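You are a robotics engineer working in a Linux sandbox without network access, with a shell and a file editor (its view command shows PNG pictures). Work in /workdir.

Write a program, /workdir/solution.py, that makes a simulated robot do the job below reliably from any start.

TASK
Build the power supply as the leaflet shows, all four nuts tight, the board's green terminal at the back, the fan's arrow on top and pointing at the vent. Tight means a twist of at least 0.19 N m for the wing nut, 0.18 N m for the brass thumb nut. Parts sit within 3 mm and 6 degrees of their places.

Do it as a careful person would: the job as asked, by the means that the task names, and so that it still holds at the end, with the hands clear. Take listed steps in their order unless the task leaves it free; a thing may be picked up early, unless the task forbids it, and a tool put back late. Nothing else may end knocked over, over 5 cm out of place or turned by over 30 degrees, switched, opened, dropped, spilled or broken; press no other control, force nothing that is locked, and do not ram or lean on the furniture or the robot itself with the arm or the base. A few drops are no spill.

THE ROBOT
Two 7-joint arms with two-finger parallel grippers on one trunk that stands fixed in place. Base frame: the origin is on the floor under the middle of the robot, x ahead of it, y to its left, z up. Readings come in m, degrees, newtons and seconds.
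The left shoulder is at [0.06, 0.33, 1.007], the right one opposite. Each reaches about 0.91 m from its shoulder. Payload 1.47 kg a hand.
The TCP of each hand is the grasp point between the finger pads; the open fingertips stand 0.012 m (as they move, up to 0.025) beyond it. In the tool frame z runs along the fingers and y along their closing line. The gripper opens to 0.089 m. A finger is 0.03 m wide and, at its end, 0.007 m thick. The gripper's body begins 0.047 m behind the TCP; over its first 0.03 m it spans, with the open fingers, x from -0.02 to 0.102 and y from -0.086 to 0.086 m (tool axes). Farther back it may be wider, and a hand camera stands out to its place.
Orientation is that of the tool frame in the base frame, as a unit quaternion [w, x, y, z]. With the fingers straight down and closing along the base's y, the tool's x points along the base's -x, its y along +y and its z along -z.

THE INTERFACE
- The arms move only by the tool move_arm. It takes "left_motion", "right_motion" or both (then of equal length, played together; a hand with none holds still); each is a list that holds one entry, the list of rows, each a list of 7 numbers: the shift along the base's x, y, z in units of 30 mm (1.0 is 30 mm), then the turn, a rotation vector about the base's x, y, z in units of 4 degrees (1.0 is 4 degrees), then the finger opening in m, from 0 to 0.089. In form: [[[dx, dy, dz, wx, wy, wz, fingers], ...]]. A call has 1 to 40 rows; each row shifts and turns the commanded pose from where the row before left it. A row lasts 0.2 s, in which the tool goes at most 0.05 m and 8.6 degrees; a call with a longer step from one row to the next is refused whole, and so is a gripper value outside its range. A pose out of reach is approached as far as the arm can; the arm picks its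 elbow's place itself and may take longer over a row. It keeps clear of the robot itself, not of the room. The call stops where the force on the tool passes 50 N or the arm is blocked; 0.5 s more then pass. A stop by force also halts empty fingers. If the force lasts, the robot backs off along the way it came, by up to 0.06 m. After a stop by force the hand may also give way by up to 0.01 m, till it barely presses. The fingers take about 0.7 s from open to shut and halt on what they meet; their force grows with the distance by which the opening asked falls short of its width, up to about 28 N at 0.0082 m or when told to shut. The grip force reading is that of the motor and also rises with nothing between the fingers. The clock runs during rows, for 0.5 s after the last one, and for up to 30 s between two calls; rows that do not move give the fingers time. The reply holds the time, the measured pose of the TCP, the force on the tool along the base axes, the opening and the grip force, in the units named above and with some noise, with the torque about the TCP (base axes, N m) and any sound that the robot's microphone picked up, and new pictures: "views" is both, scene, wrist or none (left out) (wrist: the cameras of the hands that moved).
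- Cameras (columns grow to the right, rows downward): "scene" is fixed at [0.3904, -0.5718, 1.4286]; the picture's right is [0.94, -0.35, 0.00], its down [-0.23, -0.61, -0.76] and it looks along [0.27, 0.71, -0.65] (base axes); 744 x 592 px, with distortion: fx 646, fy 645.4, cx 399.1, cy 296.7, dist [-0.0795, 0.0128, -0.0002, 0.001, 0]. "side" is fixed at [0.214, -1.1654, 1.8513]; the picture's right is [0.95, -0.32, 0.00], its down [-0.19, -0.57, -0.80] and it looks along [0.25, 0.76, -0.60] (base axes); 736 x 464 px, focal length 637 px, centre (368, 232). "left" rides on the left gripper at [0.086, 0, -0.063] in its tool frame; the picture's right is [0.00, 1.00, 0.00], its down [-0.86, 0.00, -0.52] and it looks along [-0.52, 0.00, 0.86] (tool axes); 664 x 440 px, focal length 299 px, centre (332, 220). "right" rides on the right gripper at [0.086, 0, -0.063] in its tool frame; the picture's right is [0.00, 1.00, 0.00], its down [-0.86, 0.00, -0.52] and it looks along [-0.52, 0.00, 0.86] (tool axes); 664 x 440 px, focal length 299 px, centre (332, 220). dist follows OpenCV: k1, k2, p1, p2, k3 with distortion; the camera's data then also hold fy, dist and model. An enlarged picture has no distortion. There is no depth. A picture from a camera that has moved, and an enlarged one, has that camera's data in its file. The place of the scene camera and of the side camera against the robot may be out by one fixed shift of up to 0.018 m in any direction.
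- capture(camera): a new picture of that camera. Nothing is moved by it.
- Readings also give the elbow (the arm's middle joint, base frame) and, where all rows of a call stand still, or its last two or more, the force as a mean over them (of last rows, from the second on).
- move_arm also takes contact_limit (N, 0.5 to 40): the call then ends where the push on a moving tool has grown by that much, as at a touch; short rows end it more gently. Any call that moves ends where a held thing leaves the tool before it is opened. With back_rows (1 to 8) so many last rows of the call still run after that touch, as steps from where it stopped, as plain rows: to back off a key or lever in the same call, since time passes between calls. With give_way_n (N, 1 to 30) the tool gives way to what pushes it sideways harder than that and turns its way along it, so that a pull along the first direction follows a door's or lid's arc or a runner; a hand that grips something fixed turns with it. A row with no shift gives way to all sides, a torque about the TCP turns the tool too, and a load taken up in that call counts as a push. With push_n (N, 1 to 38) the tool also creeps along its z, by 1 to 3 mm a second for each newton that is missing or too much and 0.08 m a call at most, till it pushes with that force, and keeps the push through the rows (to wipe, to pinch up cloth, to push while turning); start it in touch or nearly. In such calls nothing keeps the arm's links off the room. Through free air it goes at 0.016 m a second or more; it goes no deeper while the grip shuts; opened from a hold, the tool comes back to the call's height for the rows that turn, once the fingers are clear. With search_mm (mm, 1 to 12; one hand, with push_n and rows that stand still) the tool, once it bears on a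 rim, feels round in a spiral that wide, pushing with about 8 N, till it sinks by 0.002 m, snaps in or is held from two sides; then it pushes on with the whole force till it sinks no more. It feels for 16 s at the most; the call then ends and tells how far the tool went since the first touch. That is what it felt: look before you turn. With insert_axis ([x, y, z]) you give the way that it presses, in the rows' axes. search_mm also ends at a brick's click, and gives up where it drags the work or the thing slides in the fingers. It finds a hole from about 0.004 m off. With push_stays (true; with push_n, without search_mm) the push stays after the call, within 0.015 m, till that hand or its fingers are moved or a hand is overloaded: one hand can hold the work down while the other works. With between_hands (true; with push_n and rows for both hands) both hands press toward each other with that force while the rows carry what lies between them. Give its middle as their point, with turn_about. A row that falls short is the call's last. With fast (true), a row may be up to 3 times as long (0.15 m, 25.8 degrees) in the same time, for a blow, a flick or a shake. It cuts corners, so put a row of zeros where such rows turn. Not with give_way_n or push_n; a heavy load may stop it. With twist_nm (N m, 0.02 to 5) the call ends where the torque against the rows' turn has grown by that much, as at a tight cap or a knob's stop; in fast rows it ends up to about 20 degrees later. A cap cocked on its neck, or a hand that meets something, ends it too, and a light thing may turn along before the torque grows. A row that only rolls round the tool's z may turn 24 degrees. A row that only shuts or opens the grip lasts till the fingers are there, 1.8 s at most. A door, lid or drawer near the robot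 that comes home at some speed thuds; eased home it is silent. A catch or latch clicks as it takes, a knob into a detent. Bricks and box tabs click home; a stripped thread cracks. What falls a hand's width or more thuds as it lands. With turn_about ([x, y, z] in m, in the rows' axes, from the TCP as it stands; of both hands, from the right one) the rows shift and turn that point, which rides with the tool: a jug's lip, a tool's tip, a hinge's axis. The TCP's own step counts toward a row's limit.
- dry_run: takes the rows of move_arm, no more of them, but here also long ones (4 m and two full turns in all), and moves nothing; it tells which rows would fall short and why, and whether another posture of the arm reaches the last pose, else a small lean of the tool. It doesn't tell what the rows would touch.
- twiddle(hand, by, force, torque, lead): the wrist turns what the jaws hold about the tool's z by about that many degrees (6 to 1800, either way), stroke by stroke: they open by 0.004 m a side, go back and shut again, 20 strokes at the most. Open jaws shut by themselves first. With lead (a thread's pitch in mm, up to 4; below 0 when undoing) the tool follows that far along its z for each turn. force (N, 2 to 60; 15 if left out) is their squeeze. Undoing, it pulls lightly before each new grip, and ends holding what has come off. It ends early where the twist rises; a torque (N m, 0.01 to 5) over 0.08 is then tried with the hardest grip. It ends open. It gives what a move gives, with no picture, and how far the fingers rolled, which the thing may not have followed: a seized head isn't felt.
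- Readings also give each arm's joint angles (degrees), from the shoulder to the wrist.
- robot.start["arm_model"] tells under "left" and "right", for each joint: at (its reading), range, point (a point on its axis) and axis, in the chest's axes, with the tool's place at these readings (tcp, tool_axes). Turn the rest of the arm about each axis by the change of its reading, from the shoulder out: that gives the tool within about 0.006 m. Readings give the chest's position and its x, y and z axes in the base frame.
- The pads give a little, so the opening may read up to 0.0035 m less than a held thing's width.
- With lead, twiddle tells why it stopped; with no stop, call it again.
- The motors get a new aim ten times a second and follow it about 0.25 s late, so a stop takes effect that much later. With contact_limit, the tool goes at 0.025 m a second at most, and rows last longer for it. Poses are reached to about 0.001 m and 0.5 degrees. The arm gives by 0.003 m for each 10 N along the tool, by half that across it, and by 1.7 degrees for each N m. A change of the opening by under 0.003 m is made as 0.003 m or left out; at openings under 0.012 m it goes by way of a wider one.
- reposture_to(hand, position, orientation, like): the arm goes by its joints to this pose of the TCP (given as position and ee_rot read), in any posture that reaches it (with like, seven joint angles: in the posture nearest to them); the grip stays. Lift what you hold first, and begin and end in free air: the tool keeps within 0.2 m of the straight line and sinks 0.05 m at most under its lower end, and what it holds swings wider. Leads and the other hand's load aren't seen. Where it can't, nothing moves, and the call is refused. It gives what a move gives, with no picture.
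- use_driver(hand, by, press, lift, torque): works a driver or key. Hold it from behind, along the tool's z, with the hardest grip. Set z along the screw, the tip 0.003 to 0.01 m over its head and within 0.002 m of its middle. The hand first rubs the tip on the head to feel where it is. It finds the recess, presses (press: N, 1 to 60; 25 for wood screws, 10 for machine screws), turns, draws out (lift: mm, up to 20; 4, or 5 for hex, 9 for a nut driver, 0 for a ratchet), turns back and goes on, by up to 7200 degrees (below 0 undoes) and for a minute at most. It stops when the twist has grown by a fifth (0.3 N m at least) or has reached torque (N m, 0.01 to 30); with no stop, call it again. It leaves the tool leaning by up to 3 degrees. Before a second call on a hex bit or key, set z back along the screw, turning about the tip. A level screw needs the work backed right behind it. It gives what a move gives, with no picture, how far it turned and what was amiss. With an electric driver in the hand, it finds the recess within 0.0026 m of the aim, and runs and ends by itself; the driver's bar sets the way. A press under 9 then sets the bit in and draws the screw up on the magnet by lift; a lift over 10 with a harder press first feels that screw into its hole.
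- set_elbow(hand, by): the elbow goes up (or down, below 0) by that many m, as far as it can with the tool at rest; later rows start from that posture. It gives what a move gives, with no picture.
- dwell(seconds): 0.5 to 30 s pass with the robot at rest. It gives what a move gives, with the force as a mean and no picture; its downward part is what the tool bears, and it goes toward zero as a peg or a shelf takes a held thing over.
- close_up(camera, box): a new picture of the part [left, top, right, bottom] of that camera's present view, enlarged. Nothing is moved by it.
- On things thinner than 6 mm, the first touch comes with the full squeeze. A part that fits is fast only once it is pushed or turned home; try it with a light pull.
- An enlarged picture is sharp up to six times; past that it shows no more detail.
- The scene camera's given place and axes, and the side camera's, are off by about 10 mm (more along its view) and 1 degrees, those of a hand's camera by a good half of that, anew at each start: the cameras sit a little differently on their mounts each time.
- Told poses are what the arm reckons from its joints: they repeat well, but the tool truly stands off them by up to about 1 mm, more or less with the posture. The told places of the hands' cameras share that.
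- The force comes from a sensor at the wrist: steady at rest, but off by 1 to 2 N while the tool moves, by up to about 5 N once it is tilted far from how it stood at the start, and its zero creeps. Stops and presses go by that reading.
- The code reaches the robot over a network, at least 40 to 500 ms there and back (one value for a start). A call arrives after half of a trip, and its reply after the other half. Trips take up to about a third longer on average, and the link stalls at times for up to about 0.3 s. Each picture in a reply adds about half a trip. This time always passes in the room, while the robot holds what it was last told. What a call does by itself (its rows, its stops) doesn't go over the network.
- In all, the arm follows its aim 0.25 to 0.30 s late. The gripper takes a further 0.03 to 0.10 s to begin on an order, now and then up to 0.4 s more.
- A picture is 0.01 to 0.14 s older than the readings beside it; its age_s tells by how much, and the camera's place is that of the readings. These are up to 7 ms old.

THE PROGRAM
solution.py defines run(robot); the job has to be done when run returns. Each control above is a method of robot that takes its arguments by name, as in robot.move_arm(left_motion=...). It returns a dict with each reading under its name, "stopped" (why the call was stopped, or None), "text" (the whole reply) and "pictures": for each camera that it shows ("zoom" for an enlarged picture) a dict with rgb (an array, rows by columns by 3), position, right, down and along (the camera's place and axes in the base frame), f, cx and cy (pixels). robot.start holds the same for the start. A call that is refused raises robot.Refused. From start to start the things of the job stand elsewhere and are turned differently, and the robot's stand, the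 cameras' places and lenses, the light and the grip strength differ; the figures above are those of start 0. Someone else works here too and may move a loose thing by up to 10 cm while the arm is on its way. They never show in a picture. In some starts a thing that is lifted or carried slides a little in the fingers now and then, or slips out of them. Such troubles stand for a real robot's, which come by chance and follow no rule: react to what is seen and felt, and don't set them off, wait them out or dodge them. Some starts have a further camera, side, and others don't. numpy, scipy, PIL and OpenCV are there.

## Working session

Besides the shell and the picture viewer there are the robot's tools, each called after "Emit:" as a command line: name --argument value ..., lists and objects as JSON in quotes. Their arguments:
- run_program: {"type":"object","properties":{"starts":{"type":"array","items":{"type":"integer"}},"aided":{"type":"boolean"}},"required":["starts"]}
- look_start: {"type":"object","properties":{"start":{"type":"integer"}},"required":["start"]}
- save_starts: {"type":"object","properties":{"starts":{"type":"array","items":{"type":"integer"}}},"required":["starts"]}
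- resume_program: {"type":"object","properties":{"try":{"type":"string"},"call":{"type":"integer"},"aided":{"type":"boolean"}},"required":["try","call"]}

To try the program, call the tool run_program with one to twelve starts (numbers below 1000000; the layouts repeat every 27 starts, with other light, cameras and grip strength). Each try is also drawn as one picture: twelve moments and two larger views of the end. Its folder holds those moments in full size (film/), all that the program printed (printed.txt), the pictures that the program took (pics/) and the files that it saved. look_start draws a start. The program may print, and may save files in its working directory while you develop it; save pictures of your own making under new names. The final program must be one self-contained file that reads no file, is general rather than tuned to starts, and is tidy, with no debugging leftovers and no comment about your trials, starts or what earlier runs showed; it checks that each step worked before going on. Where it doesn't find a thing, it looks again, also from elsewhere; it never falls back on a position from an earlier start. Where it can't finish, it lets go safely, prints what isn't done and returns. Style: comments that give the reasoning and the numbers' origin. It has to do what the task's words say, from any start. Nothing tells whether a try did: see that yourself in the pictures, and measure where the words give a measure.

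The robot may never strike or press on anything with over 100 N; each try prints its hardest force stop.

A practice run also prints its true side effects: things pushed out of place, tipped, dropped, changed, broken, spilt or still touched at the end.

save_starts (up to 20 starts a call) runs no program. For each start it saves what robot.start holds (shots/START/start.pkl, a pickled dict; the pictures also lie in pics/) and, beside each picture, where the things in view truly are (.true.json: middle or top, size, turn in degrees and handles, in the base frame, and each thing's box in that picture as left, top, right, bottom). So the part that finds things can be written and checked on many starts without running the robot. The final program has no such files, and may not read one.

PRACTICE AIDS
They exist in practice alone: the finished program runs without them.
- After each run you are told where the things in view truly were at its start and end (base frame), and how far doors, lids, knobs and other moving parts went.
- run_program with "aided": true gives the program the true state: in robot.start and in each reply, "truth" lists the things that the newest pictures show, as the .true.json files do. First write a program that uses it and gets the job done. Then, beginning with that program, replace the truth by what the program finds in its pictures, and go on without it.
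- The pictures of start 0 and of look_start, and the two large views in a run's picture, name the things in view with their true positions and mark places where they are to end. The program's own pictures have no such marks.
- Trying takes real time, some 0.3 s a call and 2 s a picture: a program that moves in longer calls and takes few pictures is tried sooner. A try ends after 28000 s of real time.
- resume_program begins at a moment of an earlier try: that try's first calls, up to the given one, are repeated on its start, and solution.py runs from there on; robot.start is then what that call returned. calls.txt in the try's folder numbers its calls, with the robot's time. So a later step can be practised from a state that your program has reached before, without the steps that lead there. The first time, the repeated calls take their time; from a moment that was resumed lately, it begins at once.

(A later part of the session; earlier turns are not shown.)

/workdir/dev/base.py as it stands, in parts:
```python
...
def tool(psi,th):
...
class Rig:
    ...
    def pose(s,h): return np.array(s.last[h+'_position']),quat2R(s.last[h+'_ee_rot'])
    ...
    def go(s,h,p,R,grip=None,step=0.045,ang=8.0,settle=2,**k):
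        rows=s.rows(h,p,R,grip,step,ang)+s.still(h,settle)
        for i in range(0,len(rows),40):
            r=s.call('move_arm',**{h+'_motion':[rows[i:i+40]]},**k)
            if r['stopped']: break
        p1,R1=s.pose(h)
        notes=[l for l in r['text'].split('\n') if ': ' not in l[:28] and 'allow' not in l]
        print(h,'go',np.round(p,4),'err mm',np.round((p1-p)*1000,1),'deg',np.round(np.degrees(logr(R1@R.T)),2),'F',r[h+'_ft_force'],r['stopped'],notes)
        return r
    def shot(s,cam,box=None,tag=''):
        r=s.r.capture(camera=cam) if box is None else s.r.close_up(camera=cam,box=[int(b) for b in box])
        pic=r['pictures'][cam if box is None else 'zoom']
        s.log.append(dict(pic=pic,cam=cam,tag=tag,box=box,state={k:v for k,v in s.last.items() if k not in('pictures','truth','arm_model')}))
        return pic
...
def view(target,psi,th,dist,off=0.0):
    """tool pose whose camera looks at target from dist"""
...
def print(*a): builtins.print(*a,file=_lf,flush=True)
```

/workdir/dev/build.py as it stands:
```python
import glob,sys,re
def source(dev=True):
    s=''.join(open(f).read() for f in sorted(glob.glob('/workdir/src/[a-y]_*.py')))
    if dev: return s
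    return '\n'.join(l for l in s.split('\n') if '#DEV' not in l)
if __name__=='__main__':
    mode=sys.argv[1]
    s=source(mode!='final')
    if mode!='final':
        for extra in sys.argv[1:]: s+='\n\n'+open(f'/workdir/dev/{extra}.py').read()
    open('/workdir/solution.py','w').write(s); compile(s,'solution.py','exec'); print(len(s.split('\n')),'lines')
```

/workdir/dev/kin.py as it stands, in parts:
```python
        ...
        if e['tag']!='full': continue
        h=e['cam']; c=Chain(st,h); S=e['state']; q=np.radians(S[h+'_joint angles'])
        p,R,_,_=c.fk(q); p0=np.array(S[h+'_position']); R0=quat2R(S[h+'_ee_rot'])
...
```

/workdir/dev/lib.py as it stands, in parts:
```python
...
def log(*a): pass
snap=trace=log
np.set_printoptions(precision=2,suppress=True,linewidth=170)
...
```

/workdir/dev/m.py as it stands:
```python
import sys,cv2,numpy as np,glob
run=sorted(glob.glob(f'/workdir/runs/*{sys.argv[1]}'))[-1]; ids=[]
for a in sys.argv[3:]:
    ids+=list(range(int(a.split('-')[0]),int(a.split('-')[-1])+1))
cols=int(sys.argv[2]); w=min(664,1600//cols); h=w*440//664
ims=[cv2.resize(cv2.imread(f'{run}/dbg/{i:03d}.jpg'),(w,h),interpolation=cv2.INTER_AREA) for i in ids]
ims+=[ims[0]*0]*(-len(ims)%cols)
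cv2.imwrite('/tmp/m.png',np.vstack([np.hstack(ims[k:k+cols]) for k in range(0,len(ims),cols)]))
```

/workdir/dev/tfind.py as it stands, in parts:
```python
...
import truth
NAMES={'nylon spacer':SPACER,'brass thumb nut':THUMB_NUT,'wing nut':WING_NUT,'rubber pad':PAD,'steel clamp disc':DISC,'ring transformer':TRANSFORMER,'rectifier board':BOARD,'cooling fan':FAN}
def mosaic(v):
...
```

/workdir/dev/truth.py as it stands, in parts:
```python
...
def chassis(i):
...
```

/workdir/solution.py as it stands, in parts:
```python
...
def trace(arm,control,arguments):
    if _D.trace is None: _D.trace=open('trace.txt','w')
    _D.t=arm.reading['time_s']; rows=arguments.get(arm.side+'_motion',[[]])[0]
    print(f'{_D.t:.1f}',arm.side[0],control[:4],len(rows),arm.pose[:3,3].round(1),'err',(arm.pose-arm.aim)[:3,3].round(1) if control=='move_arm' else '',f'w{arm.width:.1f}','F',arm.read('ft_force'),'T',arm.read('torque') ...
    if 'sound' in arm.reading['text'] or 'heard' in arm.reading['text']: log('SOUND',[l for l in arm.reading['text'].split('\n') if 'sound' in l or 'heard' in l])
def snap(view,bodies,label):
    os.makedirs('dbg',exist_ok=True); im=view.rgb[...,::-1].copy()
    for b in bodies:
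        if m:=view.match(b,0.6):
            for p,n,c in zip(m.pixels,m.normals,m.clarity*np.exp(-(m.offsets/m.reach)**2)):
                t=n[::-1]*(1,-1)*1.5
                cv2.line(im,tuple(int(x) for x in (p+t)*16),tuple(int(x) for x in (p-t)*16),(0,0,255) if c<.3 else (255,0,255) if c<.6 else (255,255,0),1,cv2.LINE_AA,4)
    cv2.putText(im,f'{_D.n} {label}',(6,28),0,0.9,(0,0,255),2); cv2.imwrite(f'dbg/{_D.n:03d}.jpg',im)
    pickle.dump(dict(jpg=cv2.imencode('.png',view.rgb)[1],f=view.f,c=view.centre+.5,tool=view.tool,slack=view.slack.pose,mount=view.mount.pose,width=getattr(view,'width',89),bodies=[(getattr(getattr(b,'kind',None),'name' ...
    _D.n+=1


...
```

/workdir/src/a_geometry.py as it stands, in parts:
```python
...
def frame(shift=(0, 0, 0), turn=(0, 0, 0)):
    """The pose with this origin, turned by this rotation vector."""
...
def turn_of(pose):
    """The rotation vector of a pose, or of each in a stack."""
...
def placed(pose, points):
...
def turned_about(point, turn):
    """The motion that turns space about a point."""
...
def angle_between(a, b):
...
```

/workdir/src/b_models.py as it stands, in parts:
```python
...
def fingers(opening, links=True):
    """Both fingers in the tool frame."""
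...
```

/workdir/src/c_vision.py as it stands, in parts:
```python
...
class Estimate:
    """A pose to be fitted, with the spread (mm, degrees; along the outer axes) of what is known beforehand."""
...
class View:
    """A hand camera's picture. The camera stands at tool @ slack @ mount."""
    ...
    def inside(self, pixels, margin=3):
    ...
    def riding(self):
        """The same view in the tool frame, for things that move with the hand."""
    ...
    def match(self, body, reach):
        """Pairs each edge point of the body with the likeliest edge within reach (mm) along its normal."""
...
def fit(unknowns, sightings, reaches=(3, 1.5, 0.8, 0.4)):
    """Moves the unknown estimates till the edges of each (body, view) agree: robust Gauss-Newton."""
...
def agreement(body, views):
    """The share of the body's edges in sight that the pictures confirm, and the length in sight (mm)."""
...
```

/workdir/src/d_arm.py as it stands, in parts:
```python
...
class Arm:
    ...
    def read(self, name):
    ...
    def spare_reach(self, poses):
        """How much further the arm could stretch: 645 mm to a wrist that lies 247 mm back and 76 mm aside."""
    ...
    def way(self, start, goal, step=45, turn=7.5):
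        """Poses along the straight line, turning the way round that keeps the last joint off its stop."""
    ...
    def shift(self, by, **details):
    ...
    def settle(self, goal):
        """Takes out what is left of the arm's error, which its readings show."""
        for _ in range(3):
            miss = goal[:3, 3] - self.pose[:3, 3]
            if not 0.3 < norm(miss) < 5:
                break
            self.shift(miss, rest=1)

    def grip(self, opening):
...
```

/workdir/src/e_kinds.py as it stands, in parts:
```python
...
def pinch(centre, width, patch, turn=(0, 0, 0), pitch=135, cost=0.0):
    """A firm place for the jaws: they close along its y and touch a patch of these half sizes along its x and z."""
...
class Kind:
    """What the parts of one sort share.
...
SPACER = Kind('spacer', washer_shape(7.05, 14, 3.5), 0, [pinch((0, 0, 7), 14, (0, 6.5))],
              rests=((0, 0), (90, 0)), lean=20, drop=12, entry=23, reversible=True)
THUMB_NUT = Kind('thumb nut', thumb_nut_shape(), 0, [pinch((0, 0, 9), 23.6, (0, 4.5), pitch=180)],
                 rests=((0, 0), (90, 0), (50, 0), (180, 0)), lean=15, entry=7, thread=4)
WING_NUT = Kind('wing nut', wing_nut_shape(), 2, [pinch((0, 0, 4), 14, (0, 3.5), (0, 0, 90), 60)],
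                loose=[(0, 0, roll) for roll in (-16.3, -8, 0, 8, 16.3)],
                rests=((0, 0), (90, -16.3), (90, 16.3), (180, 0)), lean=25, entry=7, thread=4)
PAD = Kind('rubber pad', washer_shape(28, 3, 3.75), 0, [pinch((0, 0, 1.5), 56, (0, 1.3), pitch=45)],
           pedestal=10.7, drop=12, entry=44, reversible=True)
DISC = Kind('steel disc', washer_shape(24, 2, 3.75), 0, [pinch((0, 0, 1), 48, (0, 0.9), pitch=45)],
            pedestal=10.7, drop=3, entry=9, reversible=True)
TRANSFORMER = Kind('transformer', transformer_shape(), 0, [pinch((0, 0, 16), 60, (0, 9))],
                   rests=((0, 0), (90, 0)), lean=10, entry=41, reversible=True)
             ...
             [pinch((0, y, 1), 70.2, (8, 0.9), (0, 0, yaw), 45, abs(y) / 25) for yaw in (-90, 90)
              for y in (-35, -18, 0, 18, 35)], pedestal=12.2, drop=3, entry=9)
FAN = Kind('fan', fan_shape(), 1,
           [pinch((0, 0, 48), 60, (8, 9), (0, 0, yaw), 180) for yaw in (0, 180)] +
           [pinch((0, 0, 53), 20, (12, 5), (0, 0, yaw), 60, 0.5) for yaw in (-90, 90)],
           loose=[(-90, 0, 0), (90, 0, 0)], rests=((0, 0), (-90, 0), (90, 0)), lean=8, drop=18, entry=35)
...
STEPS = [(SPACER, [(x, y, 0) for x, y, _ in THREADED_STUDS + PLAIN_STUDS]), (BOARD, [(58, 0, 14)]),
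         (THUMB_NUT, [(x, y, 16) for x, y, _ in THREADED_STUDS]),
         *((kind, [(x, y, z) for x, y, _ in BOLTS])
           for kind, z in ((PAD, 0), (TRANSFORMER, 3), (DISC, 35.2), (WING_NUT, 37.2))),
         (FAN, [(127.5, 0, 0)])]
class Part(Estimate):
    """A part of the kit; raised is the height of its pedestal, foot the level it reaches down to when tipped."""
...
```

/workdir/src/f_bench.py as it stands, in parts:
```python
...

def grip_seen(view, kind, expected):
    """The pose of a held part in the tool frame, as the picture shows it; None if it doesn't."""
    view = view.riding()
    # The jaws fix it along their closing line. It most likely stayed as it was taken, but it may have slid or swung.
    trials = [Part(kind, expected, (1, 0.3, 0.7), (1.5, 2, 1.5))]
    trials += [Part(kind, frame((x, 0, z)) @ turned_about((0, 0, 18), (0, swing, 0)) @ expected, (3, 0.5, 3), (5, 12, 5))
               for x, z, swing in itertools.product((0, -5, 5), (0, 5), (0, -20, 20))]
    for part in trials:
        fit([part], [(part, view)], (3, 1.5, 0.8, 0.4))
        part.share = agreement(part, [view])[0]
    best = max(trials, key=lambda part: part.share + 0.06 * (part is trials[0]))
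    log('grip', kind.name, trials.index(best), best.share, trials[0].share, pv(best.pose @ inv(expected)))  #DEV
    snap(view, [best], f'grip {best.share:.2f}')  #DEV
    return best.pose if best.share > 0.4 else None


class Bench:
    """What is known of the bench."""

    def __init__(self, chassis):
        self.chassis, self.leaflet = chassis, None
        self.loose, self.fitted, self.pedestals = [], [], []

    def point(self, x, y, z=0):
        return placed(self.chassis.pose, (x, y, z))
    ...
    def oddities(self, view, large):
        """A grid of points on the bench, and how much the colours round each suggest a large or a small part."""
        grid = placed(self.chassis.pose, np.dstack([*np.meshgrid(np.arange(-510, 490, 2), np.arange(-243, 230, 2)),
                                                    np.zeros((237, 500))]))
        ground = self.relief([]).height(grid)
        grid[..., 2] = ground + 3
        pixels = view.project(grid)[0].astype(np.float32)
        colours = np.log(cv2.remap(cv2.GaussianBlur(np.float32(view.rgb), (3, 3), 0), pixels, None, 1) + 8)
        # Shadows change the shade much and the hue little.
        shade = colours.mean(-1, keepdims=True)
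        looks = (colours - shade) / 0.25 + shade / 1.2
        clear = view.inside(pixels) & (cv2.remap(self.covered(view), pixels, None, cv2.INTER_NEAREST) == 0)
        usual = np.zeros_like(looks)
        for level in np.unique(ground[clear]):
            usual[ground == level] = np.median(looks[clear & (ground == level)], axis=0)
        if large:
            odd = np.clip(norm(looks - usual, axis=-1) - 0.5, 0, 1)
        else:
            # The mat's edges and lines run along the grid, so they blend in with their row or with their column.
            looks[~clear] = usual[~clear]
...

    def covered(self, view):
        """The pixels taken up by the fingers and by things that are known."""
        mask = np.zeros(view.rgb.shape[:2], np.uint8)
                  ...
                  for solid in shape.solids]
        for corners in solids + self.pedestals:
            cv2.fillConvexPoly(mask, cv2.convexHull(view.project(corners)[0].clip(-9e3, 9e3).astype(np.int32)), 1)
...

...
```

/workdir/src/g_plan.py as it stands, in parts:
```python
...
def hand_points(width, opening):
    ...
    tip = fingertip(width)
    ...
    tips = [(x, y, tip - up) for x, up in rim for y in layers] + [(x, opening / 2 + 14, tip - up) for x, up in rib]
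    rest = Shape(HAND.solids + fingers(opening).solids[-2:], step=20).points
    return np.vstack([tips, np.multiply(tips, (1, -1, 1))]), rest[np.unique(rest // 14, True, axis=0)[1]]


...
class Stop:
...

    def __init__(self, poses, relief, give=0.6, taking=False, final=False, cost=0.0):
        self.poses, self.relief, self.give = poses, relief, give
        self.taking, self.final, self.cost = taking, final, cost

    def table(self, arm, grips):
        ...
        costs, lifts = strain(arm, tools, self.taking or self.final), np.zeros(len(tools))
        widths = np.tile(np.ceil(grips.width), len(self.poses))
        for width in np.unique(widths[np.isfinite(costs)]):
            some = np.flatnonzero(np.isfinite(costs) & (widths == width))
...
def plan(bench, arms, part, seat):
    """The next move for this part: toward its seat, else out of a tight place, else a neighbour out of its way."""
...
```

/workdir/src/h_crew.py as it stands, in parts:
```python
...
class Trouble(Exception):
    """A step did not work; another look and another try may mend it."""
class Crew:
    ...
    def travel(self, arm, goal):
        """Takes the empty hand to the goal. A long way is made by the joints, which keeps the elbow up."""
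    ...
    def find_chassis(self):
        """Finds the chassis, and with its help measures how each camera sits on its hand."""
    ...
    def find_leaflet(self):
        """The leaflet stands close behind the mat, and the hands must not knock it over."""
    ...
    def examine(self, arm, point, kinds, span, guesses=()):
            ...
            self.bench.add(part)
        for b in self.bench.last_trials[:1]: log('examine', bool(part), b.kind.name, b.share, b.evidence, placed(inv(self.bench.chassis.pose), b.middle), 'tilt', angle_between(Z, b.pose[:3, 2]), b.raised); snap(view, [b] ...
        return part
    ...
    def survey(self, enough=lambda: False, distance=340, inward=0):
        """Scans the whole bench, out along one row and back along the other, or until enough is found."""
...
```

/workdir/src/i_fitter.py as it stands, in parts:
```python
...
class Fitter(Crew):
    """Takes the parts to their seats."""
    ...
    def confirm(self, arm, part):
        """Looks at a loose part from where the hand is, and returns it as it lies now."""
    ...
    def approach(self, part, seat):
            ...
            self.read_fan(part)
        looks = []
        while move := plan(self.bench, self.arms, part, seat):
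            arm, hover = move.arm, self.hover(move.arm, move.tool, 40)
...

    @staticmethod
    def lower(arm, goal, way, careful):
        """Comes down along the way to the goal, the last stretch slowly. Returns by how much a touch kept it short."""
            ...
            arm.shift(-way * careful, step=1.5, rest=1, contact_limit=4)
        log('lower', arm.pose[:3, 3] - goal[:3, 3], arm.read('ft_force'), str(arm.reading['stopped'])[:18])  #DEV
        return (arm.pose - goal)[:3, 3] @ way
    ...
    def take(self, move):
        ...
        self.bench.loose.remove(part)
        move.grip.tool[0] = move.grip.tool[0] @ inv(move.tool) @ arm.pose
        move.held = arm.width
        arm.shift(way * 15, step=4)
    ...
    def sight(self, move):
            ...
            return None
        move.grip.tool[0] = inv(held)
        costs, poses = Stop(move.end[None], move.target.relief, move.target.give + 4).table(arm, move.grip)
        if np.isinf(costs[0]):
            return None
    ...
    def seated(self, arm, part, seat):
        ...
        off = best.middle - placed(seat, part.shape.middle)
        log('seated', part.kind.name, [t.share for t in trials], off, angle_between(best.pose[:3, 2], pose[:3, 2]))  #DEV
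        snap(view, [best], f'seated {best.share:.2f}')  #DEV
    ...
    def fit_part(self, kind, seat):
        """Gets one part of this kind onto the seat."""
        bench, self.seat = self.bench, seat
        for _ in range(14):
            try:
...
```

```bash
cd /workdir && python - <<'E'
import re
def sub(f,a,b,n=1):
    s=open(f).read(); assert s.count(a)>=1,(f,a); open(f,'w').write(s.replace(a,b))
# planning
sub('src/g_plan.py',"fingers(opening).solids[-2:]","fingers(opening).solids[3::4]")
sub('src/g_plan.py','''    def __init__(self, poses, relief, give=0.6, taking=False, final=False, cost=0.0):
        self.poses, self.relief, self.give = poses, relief, give
        self.taking, self.final, self.cost = taking, final, cost
''','''    def __init__(self, poses, relief, give=0.6, taking=False, final=False, cost=0.0):
        self.poses, self.relief, self.give = poses, relief, give
        self.taking, self.final, self.cost = taking, final, cost
''')
sub('src/g_plan.py','''        widths = np.tile(np.ceil(grips.width), len(self.poses))
''','''        if self.taking and norm(arm.aim[:2, 3] - self.poses[0, :2, 3]) < 90:
            # A hand that already hovers here has had a close look, so stay with it and its attitude.
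            costs -= 1.5 * np.clip(1 - norm(turn_of(inv(arm.aim) @ tools), axis=1) / 40, 0, 1)
        widths = np.tile(np.ceil(grips.width), len(self.poses))
''')
sub('src/e_kinds.py','''              for y in (-35, -18, 0, 18, 35)], pedestal=12.2, drop=3, entry=9)''','''              for y in (-35, -18, 0, 18, 35)] +
             [pinch((0, 0, 24), 21.6, (12, 7), (0, 0, yaw), 60, 2) for yaw in (-90, 90)],
             pedestal=12.2, drop=3, entry=9)''')
E
cat > dev/debug.py <<'E'
import os,time,traceback,pickle,io,sys
np.set_printoptions(precision=2,suppress=True,linewidth=200)
_D=SimpleNamespace(log=None,n=0,calls=0,t=0,trace=None,t0=time.time(),truth=[],ck=0,last=None)
_NAMES={'spacer':'nylon spacer','thumb nut':'brass thumb nut','wing nut':'wing nut','rubber pad':'rubber pad','steel disc':'steel clamp disc','transformer':'ring transformer','board':'rectifier board','fan':'fan'}
def _fmt(x):
    if isinstance(x,(float,np.floating)): return f'{x:.2f}'
    if isinstance(x,(list,tuple)): return '('+' '.join(map(_fmt,x))+')'
    return str(x)
def log(*a):
    if _D.log is None: _D.log=open('log.txt','w')
    print(f'[{_D.t:.0f}s c{_D.calls} p{_D.n}]',*map(_fmt,a),file=_D.log,flush=True)
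def pv(T): return np.r_[T[:3,3],turn_of(T)]
def tilt_of(T): return round(angle_between(-Z,T[:3,0])-90)
def vs_truth(kind,middle):
    c=[(np.array(t['centre'])*1000-middle,t) for t in _D.truth if _NAMES[kind.name] in t['name'] and 'centre' in t]
    if not c: return ''
    d,t=min(c,key=lambda x:norm(x[0])); return f"TRUE{d.round(1)} t{t.get('tilt')} y{t.get('yaw')}"
class Counted:
    def __init__(s,robot): s.robot=robot; s.start=robot.start; s.Refused=robot.Refused
    def __getattr__(s,name):
        def call(**a):
            _D.calls+=1
            r=getattr(s.robot,name)(**a)
            if r.get('truth') is not None and name in('capture','close_up'):
                t=r['truth']; _D.truth=t['things'] if isinstance(t,dict) else t
            return r
        return call
def trace(arm,control,arguments):
    if _D.trace is None: _D.trace=open('trace.txt','w')
    _D.t=arm.reading['time_s']; rows=arguments.get(arm.side+'_motion',[[]])[0]
    print(f'c{_D.calls} {_D.t:.1f}',arm.side[0],control[:4],len(rows),arm.pose[:3,3].round(1),'err',(arm.pose-arm.aim)[:3,3].round(1) if control=='move_arm' else '',f'w{arm.width:.1f}','F',arm.read('ft_force'),'T',arm.read('torque').round(3),arm.read('joint angles').round().astype(int),(arm.reading['stopped'] or '')[:90],file=_D.trace,flush=True)
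    for l in arm.reading['text'].split('\n'):
        if 'sound' in l or 'heard' in l: log('SOUND',l[:150])
def snap(view,bodies,label):
    os.makedirs('dbg',exist_ok=True); im=view.rgb[...,::-1].copy()
    for b in bodies:
        if m:=view.match(b,0.6):
            for p,n,c in zip(m.pixels,m.normals,m.clarity*np.exp(-(m.offsets/m.reach)**2)):
                t=n[::-1]*(1,-1)*1.5
                cv2.line(im,tuple(int(x) for x in (p+t)*16),tuple(int(x) for x in (p-t)*16),(0,0,255) if c<.3 else (255,0,255) if c<.6 else (255,255,0),1,cv2.LINE_AA,4)
    cv2.putText(im,f'{_D.n} {label}',(6,28),0,0.9,(0,0,255),2); cv2.imwrite(f'dbg/{_D.n:03d}.jpg',im)
    pickle.dump(dict(jpg=cv2.imencode('.png',view.rgb)[1],f=view.f,c=view.centre+.5,tool=view.tool,slack=view.slack.pose,mount=view.mount.pose,width=getattr(view,'width',89),truth=_D.truth,bodies=[(getattr(getattr(b,'kind',None),'name',None),b.pose) for b in bodies]),open(f'dbg/{_D.n:03d}.pkl','wb'))
    _D.n+=1
def _named():
    g=globals(); d={k:v for k,v in g.items() if isinstance(v,(Kind,Shape)) or isinstance(v,type) and v.__module__==Kind.__module__}
    d.update({k+'.shape':v.shape for k,v in list(d.items()) if isinstance(v,Kind)}); return d
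def checkpoint(f,tag):
    ids={id(v):k for k,v in _named().items()}
    class P(pickle.Pickler):
        def persistent_id(s,o): return 'ROBOT' if isinstance(o,Counted) else ids.get(id(o))
    os.makedirs('ck',exist_ok=True)
    for p in f.bench.loose+f.bench.fitted:
        if p.kind is not FAN: p.views=[]
        for v in p.views: v.levels={}
    f.bench.last_trials=[]
    P(open(f'ck/{_D.calls}.pkl','wb')).dump(f); log('CHECKPOINT',_D.calls,tag)
def restore(path,robot):
    d=_named(); d['ROBOT']=robot
    class U(pickle.Unpickler):
        def persistent_load(s,k): return d[k]
    f=U(open(path,'rb')).load(); _D.calls=int(os.path.basename(path)[:-4]); return f
E
cat > dev/stage1.py <<'E'
def run(robot):
    f=Fitter(Counted(robot))
    try:
        f.find_chassis(); f.find_leaflet(); f.survey()
        log('SURVEY',sorted(p.kind.name[:3]+f'{p.share:.2f}' for p in f.bench.loose)); checkpoint(f,'survey')
        for kind,seats in STEPS:
            for s in seats:
                f.fit_part(kind,f.bench.chassis.pose@frame(s)); checkpoint(f,kind.name)
    except Exception: log(traceback.format_exc())
    log('cpu',time.process_time(),'real',time.time()-_D.t0)
E
python dev/m.py 013_start0 3 45-50; grep -n "NAMES" dev/tfind.py | head -2; (timeout 500 python dev/tplan.py 0 2 4 13 21 > /tmp/a.txt & timeout 500 python dev/tplan.py 1 3 15 26 10 > /tmp/b.txt; wait; cat /tmp/a.txt /tmp/b.txt)
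```

```text
4:NAMES={'nylon spacer':SPACER,'brass thumb nut':THUMB_NUT,'wing nut':WING_NUT,'rubber pad':PAD,'steel clamp disc':DISC,'ring transformer':TRANSFORMER,'rectifier board':BOARD,'cooling fan':FAN}
18:        p=np.array(t['centre'])*1000; k=NAMES[t['name']]; j=min(range(4),key=lambda j:abs(S[j].project(p)[0][0]-332)); big=k in LARGE
0: fan r8(31,45)r3(15,15) [8s]
2: [6s]
4: spa *l19(25,25)l4(30,30) fan r7(30,30)l4(30,30) [9s]
13: spa *r19(20,20)l3(15,15) spa r9(60,-10)l2(15,15) fan *r19(45,45)l4(0,0) [8s]
21: spa FA*r14(30,30)*r18(35,35)l3(30,30) [11s]
1: thu *r16(5,5)r7(45,-30)r2(15,15) thu *l16(15,15)r7(45,-30)r2(15,15) [19s]
3: win *l16(5,5)l10(60,-30)l3(0,0) fan *r20(45,45)l9(45,-37)r3(15,15) [13s]
15: spa *l18(15,15)l2(15,15) win *l16(5,5)l11(0,65)l3(0,0) [9s]
26: win *r15(15,15)r10(45,-21)r3(0,0) fan r8(-3,15) [8s]
10: win *l16(5,5)r10(45,-21)l3(0,0) fan r9(45,-37)l3(15,15) [12s]
```

View /tmp/m.png

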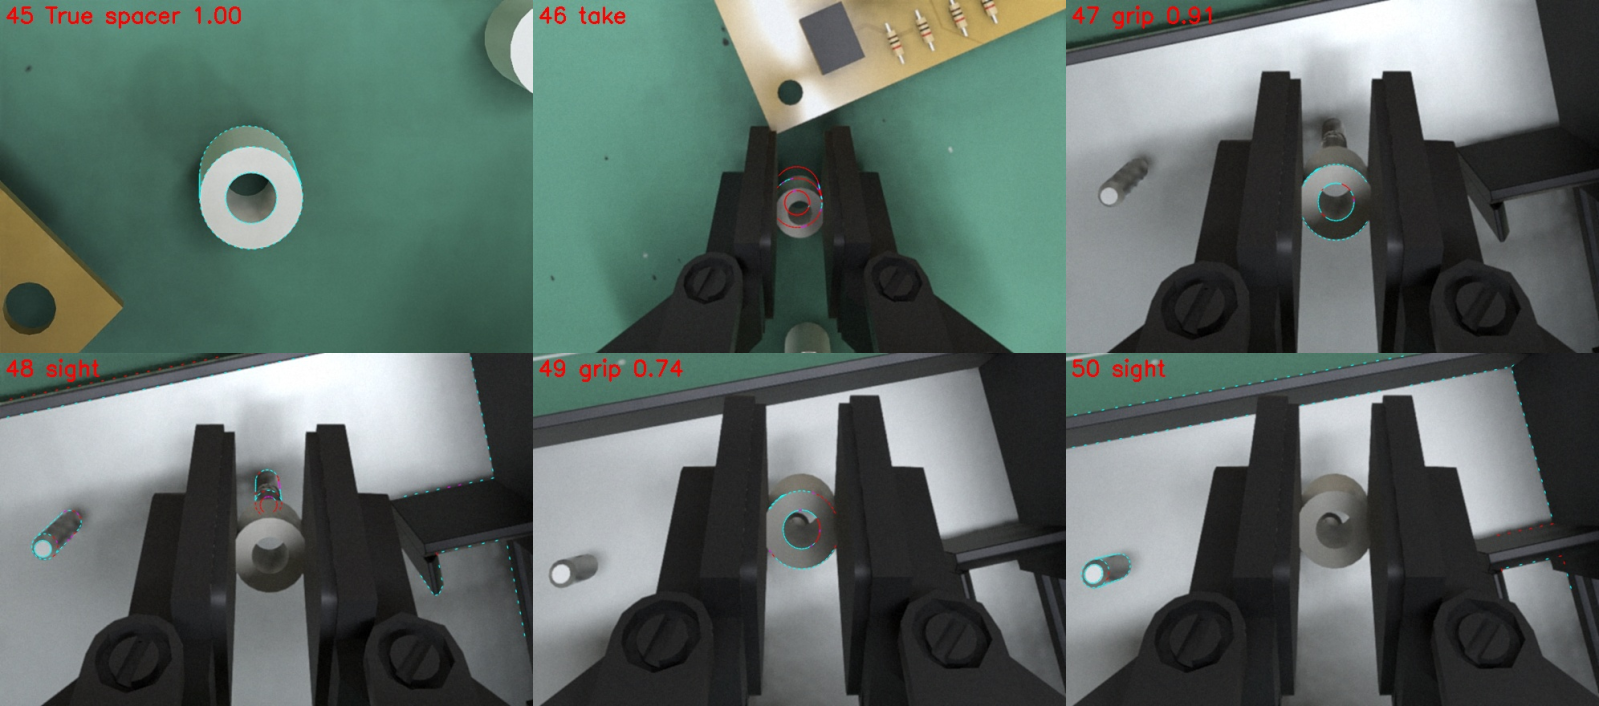

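```bash
cd /workdir && python - <<'E'
def sub(f,a,b,n=1):
    s=open(f).read(); assert s.count(a)>=1,(f,a); open(f,'w').write(s.replace(a,b))
s=open('src/f_bench.py').read()
a=s.index("def grip_seen"); b=s.index("class Bench")
s=s[:a]+'''def grip_seen(view, kind, expected):
    """The pose of a held part in the tool frame, as the picture shows it; None if it doesn't."""
    view = view.riding()
    # The jaws fix it along their closing line. It may have slid between them or, less likely, swung.
    starts = [frame((x, 0, z)) @ expected for z in (0, 4, 8, -4) for x in (0, -4, 4)]
    trials = [Part(kind, pose, (1.5, 0.4, 1), (1, 1.5, 1.5)) for pose in starts]
    trials += [Part(kind, turned_about((0, 0, 18), (0, swing, 0)) @ pose, (3, 0.5, 3), (4, 10, 4))
               for pose in starts[:4] for swing in (-25, -8, 8, 25)]
    for i, part in enumerate(trials):
        fit([part], [(part, view)], (3, 1.5, 0.8, 0.4))
        part.share, length = agreement(part, [view])
        part.evidence = (part.share - 0.25 - 0.03 * (i > 0) - 0.06 * (i >= len(starts))) * length
    best = max(trials, key=lambda part: part.evidence)
    log('grip', kind.name, trials.index(best), best.share, trials[0].share, placed(best.pose, kind.shape.middle) - placed(expected, kind.shape.middle), turn_of(best.pose @ inv(expected)))  #DEV
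    snap(view, [best], f'grip {best.share:.2f}')  #DEV
    return best.pose if best.share > 0.4 else None


'''+s[b:]
s=s.replace("angle_between(Z, b.pose[:3, 2]), b.raised); snap","angle_between(Z, b.pose[:3, 2]), b.raised, vs_truth(b.kind, b.middle) if part else ''); snap")
open('src/f_bench.py','w').write(s)
s=open('src/i_fitter.py').read()
a=s.index("        looks = []\n"); b=s.index("    @staticmethod\n    def lower")
s=s[:a]+'''        looked = None
        for look in range(8):
            if not (move := plan(self.bench, self.arms, part, seat)):
                break
            arm, hover = move.arm, self.hover(move.arm, move.tool, 40)
            log('plan', move.part.kind.name, arm.side, move.cost, 'final', move.target.final, 'give', move.target.give, 'grip', move.grip.width, move.grip.cost, 'tilt', tilt_of(move.tool), tilt_of(move.end @ move.grip.tool[0]), 'spare', arm.spare_reach(move.tool))  #DEV
            # The arm's errors change with its posture, so the last look should be from near the grip.
            near = len(arm.way(arm.aim, hover, 25, 25)) == 1 or look > 3
            self.travel(arm, hover)
            if near and looked == (arm, move.part):
                return move
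            seen = self.confirm(arm, move.part)
            part, looked = seen if move.part is part else part, (arm, seen)
        self.bench.loose.remove(part)
        raise Trouble(f'there is no way to take the {part.kind.name}')

'''+s[b:]
s=s.replace('''        move.grip.tool[0] = move.grip.tool[0] @ inv(move.tool) @ arm.pose
''','''        # The shutting jaws have centred the part between them; the rest of the arm's error stays in the grip.
        move.grip.tool[0] = move.grip.tool[0] @ frame((inv(move.tool) @ arm.pose)[:3, 3] * (1, 0, 1))
''')
s=s.replace('''        move.grip.tool[0] = inv(held)
''','''        move.grip.tool[0] = inv(held)
        log('held', vs_truth(kind, placed(close.tool @ held, kind.shape.middle)))  #DEV
''')
s=s.replace("angle_between(best.pose[:3, 2], pose[:3, 2]))  #DEV","angle_between(best.pose[:3, 2], pose[:3, 2]), vs_truth(part.kind, placed(seat, part.shape.middle)))  #DEV")
s=s.replace("for _ in range(14):","for _ in range(7):")
open('src/i_fitter.py','w').write(s)
sub('src/f_bench.py',"clear = view.inside(pixels) & (cv2.remap(self.covered(view), pixels, None, cv2.INTER_NEAREST) == 0)",
"clear = view.inside(pixels) & (cv2.remap(self.covered(view, large), pixels, None, cv2.INTER_NEAREST) == 0)")
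sub('src/f_bench.py','''    def covered(self, view):
        """The pixels taken up by the fingers and by things that are known."""''','''    def covered(self, view, large):
        """The pixels taken up by the fingers and by things that are known; a pedestal may bear a large part."""''')
sub('src/f_bench.py',"for corners in solids + self.pedestals:","for corners in solids + self.pedestals * (not large):")
sub('dev/lib.py',"snap=trace=log","snap=trace=vs_truth=log")
E
cat > /tmp/g.py <<'E'
import sys; sys.path.insert(0,'/workdir/dev')
from lib import *
def loadv(run,i):
    e=pickle.load(open(f'/workdir/runs/{run}/dbg/{i:03d}.pkl','rb'))
    v=View(dict(rgb=cv2.imdecode(e['jpg'],1),f=e['f'],cx=e['c'][0],cy=e['c'][1]),e['tool'],Estimate(e['slack'],.5,.1),Estimate(e['mount'],6,.6),[(fingers(round(e['width'])),e['tool'])]); return v,e
import lib; lib.log=print
v,e=loadv('013_start0',47); best=e['bodies'][0][1]
exp=inv(frame((-1.36,1.61,3.96),(1.99,-16.97,1.98)))@best
t=time.process_time(); grip_seen(v,SPACER,exp); print(time.process_time()-t)
E
python /tmp/g.py; sed -n '/^def loadv/,/return v,e/p' /tmp/g.py >> dev/lib.py; grep -n "" runs/013_start0/trace.txt | sed -n 75,100p | cut -c1-200
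```

```text
grip spacer 1 0.8025672088213183 0.33050555853504976 [-3.09  0.69 -0.79] [0.37 0.57 0.52]
0.32768273699999995
75:238.3 r move 2 [753.9 -12.5 821.7] err [-0.7  1.2 -1.5] w13.7 F [-0.7  0.9  1. ] T [-0.05  0.05 -0.12] [ 62  64 -47  82   7  15  50] 
76:239.4 r move 2 [754.8 -12.9 822.7] err [-0.2  0.8 -1. ] w13.7 F [-0.9  0.7  1.2] T [-0.04  0.04 -0.1 ] [ 62  64 -47  82   7  15  50] 
77:242.0 r move 17 [754.6 -12.5 814.6] err [-0.4  1.2 14. ] w13.7 F [-1.1  0.5  2.1] T [-0.04  0.04 -0.09] [ 62  65 -47  82   7  14  51] stopped in row 9 (right hand): the force on the tool changed by
78:243.3 r move 3 [754.5 -12.7 824.9] err [ 0.2 -0.2  0.1] w13.7 F [-0.9  0.8  0.9] T [-0.05  0.02 -0.12] [ 62  63 -47  83   7  14  50] 
79:244.5 r move 2 [754.3 -12.9 827.9] err [ 0.2 -0.4 -0.5] w13.7 F [-0.9  0.7  1. ] T [-0.03  0.03 -0.1 ] [ 62  63 -47  83   7  14  50] 
80:246.4 r move 1 [754.8 -13.1 828.3] err [ 0.  -0.  -0.1] w13.7 F [-0.5  0.9  0.9] T [-0.06  0.05 -0.12] [ 62  63 -46  83   7  15  49] 
81:247.8 r move 3 [754.5 -13.1 821.9] err [-0.3 -0.  -0.2] w13.7 F [-0.8  0.7  1. ] T [-0.04  0.03 -0.1 ] [ 62  63 -46  83   7  14  49] 
82:248.9 r move 2 [754.5 -13.1 822. ] err [-0.6 -0.  -0.3] w13.7 F [-0.8  0.8  1. ] T [-0.04  0.04 -0.1 ] [ 62  63 -46  83   7  14  49] 
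83:251.2 r move 17 [754.6 -13.2 814.3] err [-0.5 -0.1 15. ] w13.7 F [-0.9  0.8  1.8] T [-0.05  0.06 -0.11] [ 61  64 -46  82   7  14  50] stopped in row 8 (right hand): the force on the tool changed by
84:252.6 r move 3 [755.5 -13.8 828.6] err [ 0.7 -0.7  0.2] w13.7 F [-0.6  0.9  1. ] T [-0.06  0.07 -0.13] [ 62  63 -47  82   6  16  50] 
85:253.8 r move 2 [754.7 -13.1 828.9] err [ 0.7 -0.5  0.5] w13.7 F [-0.6  0.5  0.9] T [-0.03  0.04 -0.08] [ 62  63 -47  82   6  16  50] 
86:256.3 r move 1 [755.7 -13.4 828.7] err [ 0.8 -0.3  0.3] w13.7 F [-0.6  0.7  0.9] T [-0.04  0.03 -0.1 ] [ 61  63 -46  82   6  16  49] 
87:257.7 r move 3 [756.5 -14.1 821.9] err [ 1.6 -1.  -0.2] w13.7 F [-0.7  0.7  0.9] T [-0.04  0.04 -0.1 ] [ 61  64 -46  81   7  16  49] 
88:258.8 r move 2 [754.5 -13.7 822. ] err [ 1.1 -1.6 -0.4] w13.7 F [-0.8  0.7  0.8] T [-0.04  0.02 -0.09] [ 61  63 -46  82   7  16  50] 
89:260.0 r move 2 [755.1 -12.5 822.2] err [ 1.3 -1.  -0.3] w13.7 F [-0.7  0.7  0.7] T [-0.05  0.01 -0.1 ] [ 61  63 -46  82   7  16  50] 
90:261.1 r move 2 [754.9 -13.6 821.9] err [ 1.3 -1.5 -0.6] w13.7 F [-0.9  0.7  0.9] T [-0.04  0.02 -0.1 ] [ 61  63 -46  82   7  16  50] 
91:263.6 r move 17 [754.5 -13.1 814.3] err [ 0.9 -1.  14.9] w13.7 F [-0.7  0.6  1.2] T [-0.03  0.05 -0.09] [ 61  64 -46  82   7  15  50] stopped in row 9 (right hand): the force on the tool changed by
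92:264.9 r move 3 [754.5 -13.3 828.4] err [-0.4 -0.2  0. ] w13.7 F [-0.8  0.9  0.7] T [-0.06  0.01 -0.11] [ 62  63 -46  82   6  16  49] 
93:266.1 r move 2 [753.7 -12.8 828.4] err [-0.3 -0.1  0.3] w13.7 F [-0.6  0.6  1. ] T [-0.02  0.05 -0.09] [ 62  62 -46  82   6  16  49] 
94:267.9 r move 1 [754.8 -13.  828.4] err [-0.1  0.1  0.3] w13.7 F [-0.9  0.8  1.1] T [-0.04  0.04 -0.11] [ 62  63 -46  82   6  16  49] 
95:269.2 r move 3 [754.6 -12.9 821.5] err [-0.3  0.2 -0. ] w13.7 F [-0.6  1.   1. ] T [-0.07  0.05 -0.12] [ 61  63 -46  82   7  16  50] 
96:270.7 r move 2 [754.9 -13.2 821.5] err [-0.3  0.2 -0. ] w13.7 F [-1.   0.7  0.9] T [-0.05  0.02 -0.1 ] [ 61  63 -46  82   6  16  49] 
97:273.2 r move 17 [754.7 -13.1 813.7] err [-0.5  0.3 15.2] w13.1 F [-1.1  0.9  1.7] T [-0.07  0.07 -0.12] [ 61  64 -45  81   7  15  49] stopped in row 9 (right hand): the force on the tool changed by
98:274.5 r move 3 [756.  -13.4 828.5] err [ 1.1 -0.3  0.4] w13.1 F [-0.6  0.9  0.8] T [-0.07  0.03 -0.13] [ 61  62 -46  82   6  16  49] 
99:279.9 r move 23 [ 677.8 -206.9  798.4] err [1.2 0.2 0.6] w13.1 F [-0.9  0.5  0.4] T [-0.11 -0.08 -0.08] [-15  38  24 102  25  32 -86] 
100:281.1 r move 2 [ 677.7 -207.   798.4] err [1.1 0.1 0.9] w13.1 F [-0.9  0.4  0.5] T [-0.1  -0.07 -0.07] [-15  38  24 102  25  32 -86] 
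```

```bash
cd /workdir && python - <<'E'
def sub(f,a,b,n=1):
    s=open(f).read(); assert s.count(a)>=1,(f,a); open(f,'w').write(s.replace(a,b))
sub('src/d_arm.py',"""            if not 0.3 < norm(miss) < 5:
                break
            self.shift(miss, rest=1)""","""            if not 0.5 < norm(miss) < 5:
                break
            self.shift(0.7 * miss, rest=1)""")
sub('src/h_crew.py',"angle_between(Z, b.pose[:3, 2]), b.raised); snap","angle_between(Z, b.pose[:3, 2]), b.raised, vs_truth(b.kind, b.middle) if part else ''); snap")
E
cat > /workdir/dev/sub.py <<'E'
def sub(f,a,b):
    f='/workdir/src/'+[x for x in __import__('os').listdir('/workdir/src') if x.startswith(f+'_')][0] if len(f)==1 else f
    s=open(f).read(); assert s.count(a)>=1,(f,a); open(f,'w').write(s.replace(a,b))
def between(f,a,b,new):
    f='/workdir/src/'+[x for x in __import__('os').listdir('/workdir/src') if x.startswith(f+'_')][0]
    s=open(f).read(); i=s.index(a); j=s.index(b,i+1) if b else len(s); open(f,'w').write(s[:i]+new+s[j:])
E
python dev/build.py debug stage1
```

```text
1612 lines
```

Emit:
run_program --starts '[0,2,8]' --aided true

```text
start 0: the program ran to its end; ended at 1045 s after 675 calls; force stops 0; side effects: none; picture: runs/014_start0/film.png
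truly, at the start (base frame, m): rubber pad middle [0.574, 0.279, 0.764], turned -88.0 degrees; ring transformer middle [0.741, 0.262, 0.768], turned 4.0 degrees; steel clamp disc middle [0.664, 0.282, 0.764], turned -88.0 degrees; rubber pad middle [0.571, 0.379, 0.764], turned -88.0 degrees; ring transformer middle [0.782, 0.483, 0.765], turned -32.0 degrees; steel clamp disc middle [0.661, 0.382, 0.764], turned -88.0 degrees; nylon spacer middle [0.548, -0.141, 0.759], turned -112.0 degrees; nylon spacer middle [0.676, -0.206, 0.759], turned -12.0 degrees; nylon spacer middle [0.556, -0.186, 0.759], turned 16.0 degrees; nylon spacer middle [0.662, -0.25, 0.759], turned 39.0 degrees; rectifier board middle [0.732, -0.146, 0.78], turned -88.0 degrees; cooling fan middle [0.852, -0.191, 0.777], turned 79.0 degrees; wing nut middle [0.534, 0.21, 0.759], turned -118.0 degrees; wing nut middle [0.593, 0.101, 0.759], turned -81.0 degrees; brass thumb nut middle [0.542, 0.01, 0.759], turned 118.0 degrees; brass thumb nut middle [0.555, -0.058, 0.759], turned -3.0 degrees
truly, at the end (base frame, m): rubber pad middle [0.706, 0.169, 0.761], turned -139.0 degrees; ring transformer middle [0.706, 0.168, 0.779], turned -87.0 degrees; steel clamp disc middle [0.706, 0.169, 0.796], turned -117.0 degrees; rubber pad middle [0.709, 0.091, 0.761], turned -145.0 degrees; ring transformer middle [0.709, 0.091, 0.779], turned -145.0 degrees; steel clamp disc middle [0.709, 0.091, 0.796], turned -142.0 degrees; nylon spacer middle [0.664, 0.035, 0.767], turned -97.0 degrees; nylon spacer middle [0.758, -0.014, 0.767], turned -107.0 degrees; nylon spacer middle [0.756, 0.038, 0.767], turned 32.0 degrees; nylon spacer middle [0.667, -0.017, 0.767], turned 76.0 degrees; rectifier board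 middle [0.712, 0.01, 0.79], turned -88.0 degrees; cooling fan middle [0.855, -0.19, 0.776], turned 79.0 degrees; wing nut middle [0.706, 0.168, 0.812], turned 15.0 degrees; wing nut middle [0.546, -0.003, 0.761], turned -87.0 degrees; brass thumb nut middle [0.758, -0.014, 0.789], turned 172.0 degrees; brass thumb nut middle [0.664, 0.035, 0.789], turned 13.0 degrees
Trying again: the fingers missed the thumb nut.
Trying again: the thumb nut is not where it was.
Trying again: the fingers missed the wing nut.
Trying again: the fingers missed the wing nut.

start 2: the program ran to its end; ended at 1839 s after 1077 calls; force stops 0; side effects: none; picture: runs/014_start2/film.png
truly, at the start (base frame, m): rubber pad middle [0.507, 0.207, 0.764], turned -87.0 degrees; ring transformer middle [0.589, 0.41, 0.765], turned 27.0 degrees; steel clamp disc middle [0.597, 0.212, 0.764], turned -87.0 degrees; rubber pad middle [0.501, 0.306, 0.764], turned -87.0 degrees; ring transformer middle [0.728, 0.208, 0.768], turned -118.0 degrees; steel clamp disc middle [0.591, 0.312, 0.764], turned -87.0 degrees; nylon spacer middle [0.664, -0.293, 0.759], turned 33.0 degrees; nylon spacer middle [0.452, -0.363, 0.747], turned 146.0 degrees; nylon spacer middle [0.768, -0.32, 0.759], turned -146.0 degrees; nylon spacer middle [0.541, -0.178, 0.759], turned 135.0 degrees; rectifier board middle [0.677, -0.214, 0.78], turned -87.0 degrees; cooling fan middle [0.708, -0.344, 0.782], turned 158.0 degrees; wing nut middle [0.519, 0.136, 0.759], turned 130.0 degrees; wing nut middle [0.453, 0.115, 0.759], turned -106.0 degrees; brass thumb nut middle [0.439, -0.049, 0.747], turned 51.0 degrees; brass thumb nut middle [0.516, -0.123, 0.759], turned -136.0 degrees
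truly, at the end (base frame, m): rubber pad middle [0.643, 0.1, 0.761], turned -153.0 degrees; ring transformer middle [0.649, 0.021, 0.779], turned -112.0 degrees; steel clamp disc middle [0.597, 0.212, 0.764], turned -87.0 degrees; rubber pad middle [0.649, 0.021, 0.761], turned 175.0 degrees; ring transformer middle [0.644, 0.099, 0.779], turned -156.0 degrees; steel clamp disc middle [0.591, 0.312, 0.764], turned -87.0 degrees; nylon spacer middle [0.605, -0.035, 0.767], turned 86.0 degrees; nylon spacer middle [0.609, -0.088, 0.767], turned -88.0 degrees; nylon spacer middle [0.7, -0.082, 0.767], turned 101.0 degrees; rectifier board middle [0.653, -0.058, 0.79], turned -87.0 degrees; cooling fan middle [0.708, -0.344, 0.782], turned 158.0 degrees; wing nut middle [0.521, 0.135, 0.759], turned 130.0 degrees; wing nut middle [0.454, 0.117, 0.759], turned -106.0 degrees; brass thumb nut middle [0.605, -0.035, 0.789], turned 72.0 degrees; brass thumb nut middle [0.7, -0.082, 0.789], turned -165.0 degrees; supply chassis middle [0.649, -0.001, 0.788], turned -87.0 degrees
Trying again: no steel disc is to be seen.
Trying again: no steel disc is to be seen.
Trying again: no steel disc is to be seen.
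Trying again: no steel disc is to be seen.
Trying again: no steel disc is to be seen.
Trying again: no steel disc is to be seen.
Trying again: no steel disc is to be seen.

start 8: the program ran to its end; ended at 1008 s after 619 calls; force stops 0; side effects: none; picture: runs/014_start8/film.png
truly, at the start (base frame, m): rubber pad middle [0.561, 0.205, 0.764], turned -92.0 degrees; ring transformer middle [0.521, 0.4, 0.766], turned -1.0 degrees; steel clamp disc middle [0.651, 0.202, 0.764], turned -92.0 degrees; rubber pad middle [0.565, 0.305, 0.764], turned -92.0 degrees; ring transformer middle [0.771, 0.345, 0.768], turned 169.0 degrees; steel clamp disc middle [0.655, 0.302, 0.764], turned -92.0 degrees; nylon spacer middle [0.79, -0.025, 0.759], turned 95.0 degrees; nylon spacer middle [0.51, -0.384, 0.759], turned 131.0 degrees; nylon spacer middle [0.436, -0.375, 0.747], turned -58.0 degrees; nylon spacer middle [0.576, -0.125, 0.759], turned 41.0 degrees; rectifier board middle [0.691, -0.23, 0.78], turned -92.0 degrees; cooling fan middle [0.666, -0.382, 0.782], turned 31.0 degrees; wing nut middle [0.576, 0.101, 0.759], turned 116.0 degrees; wing nut middle [0.503, 0.032, 0.759], turned -96.0 degrees; brass thumb nut middle [0.558, -0.059, 0.759], turned -76.0 degrees; brass thumb nut middle [0.513, -0.162, 0.759], turned -172.0 degrees
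truly, at the end (base frame, m): rubber pad middle [0.688, 0.086, 0.761], turned -136.0 degrees; ring transformer middle [0.684, 0.008, 0.779], turned -151.0 degrees; steel clamp disc middle [0.687, 0.085, 0.796], turned -113.0 degrees; rubber pad middle [0.685, 0.007, 0.761], turned 180.0 degrees; ring transformer middle [0.687, 0.085, 0.779], turned 120.0 degrees; steel clamp disc middle [0.685, 0.008, 0.796], turned -99.0 degrees; nylon spacer middle [0.726, -0.1, 0.767], turned 171.0 degrees; nylon spacer middle [0.636, -0.045, 0.767], turned 156.0 degrees; nylon spacer middle [0.728, -0.048, 0.767], turned 68.0 degrees; nylon spacer middle [0.634, -0.096, 0.767], turned 67.0 degrees; rectifier board middle [0.681, -0.072, 0.79], turned -92.0 degrees; cooling fan middle [0.666, -0.382, 0.782], turned 31.0 degrees; wing nut middle [0.509, -0.072, 0.761], turned 151.0 degrees; wing nut middle [0.548, 0.038, 0.758], turned -81.0 degrees; brass thumb nut middle [0.726, -0.1, 0.789], turned -92.0 degrees; brass thumb nut middle [0.637, -0.045, 0.789], turned -152.0 degrees
Trying again: the fingers missed the spacer.
Trying again: the spacer is not where it was.
Trying again: the board is not where it was.
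Trying again: the transformer is not where it was.
Trying again: the fingers missed the wing nut.
Trying again: the fingers missed the wing nut.
Trying again: the fingers missed the wing nut.
Trying again: the wing nut is not where it was.
```

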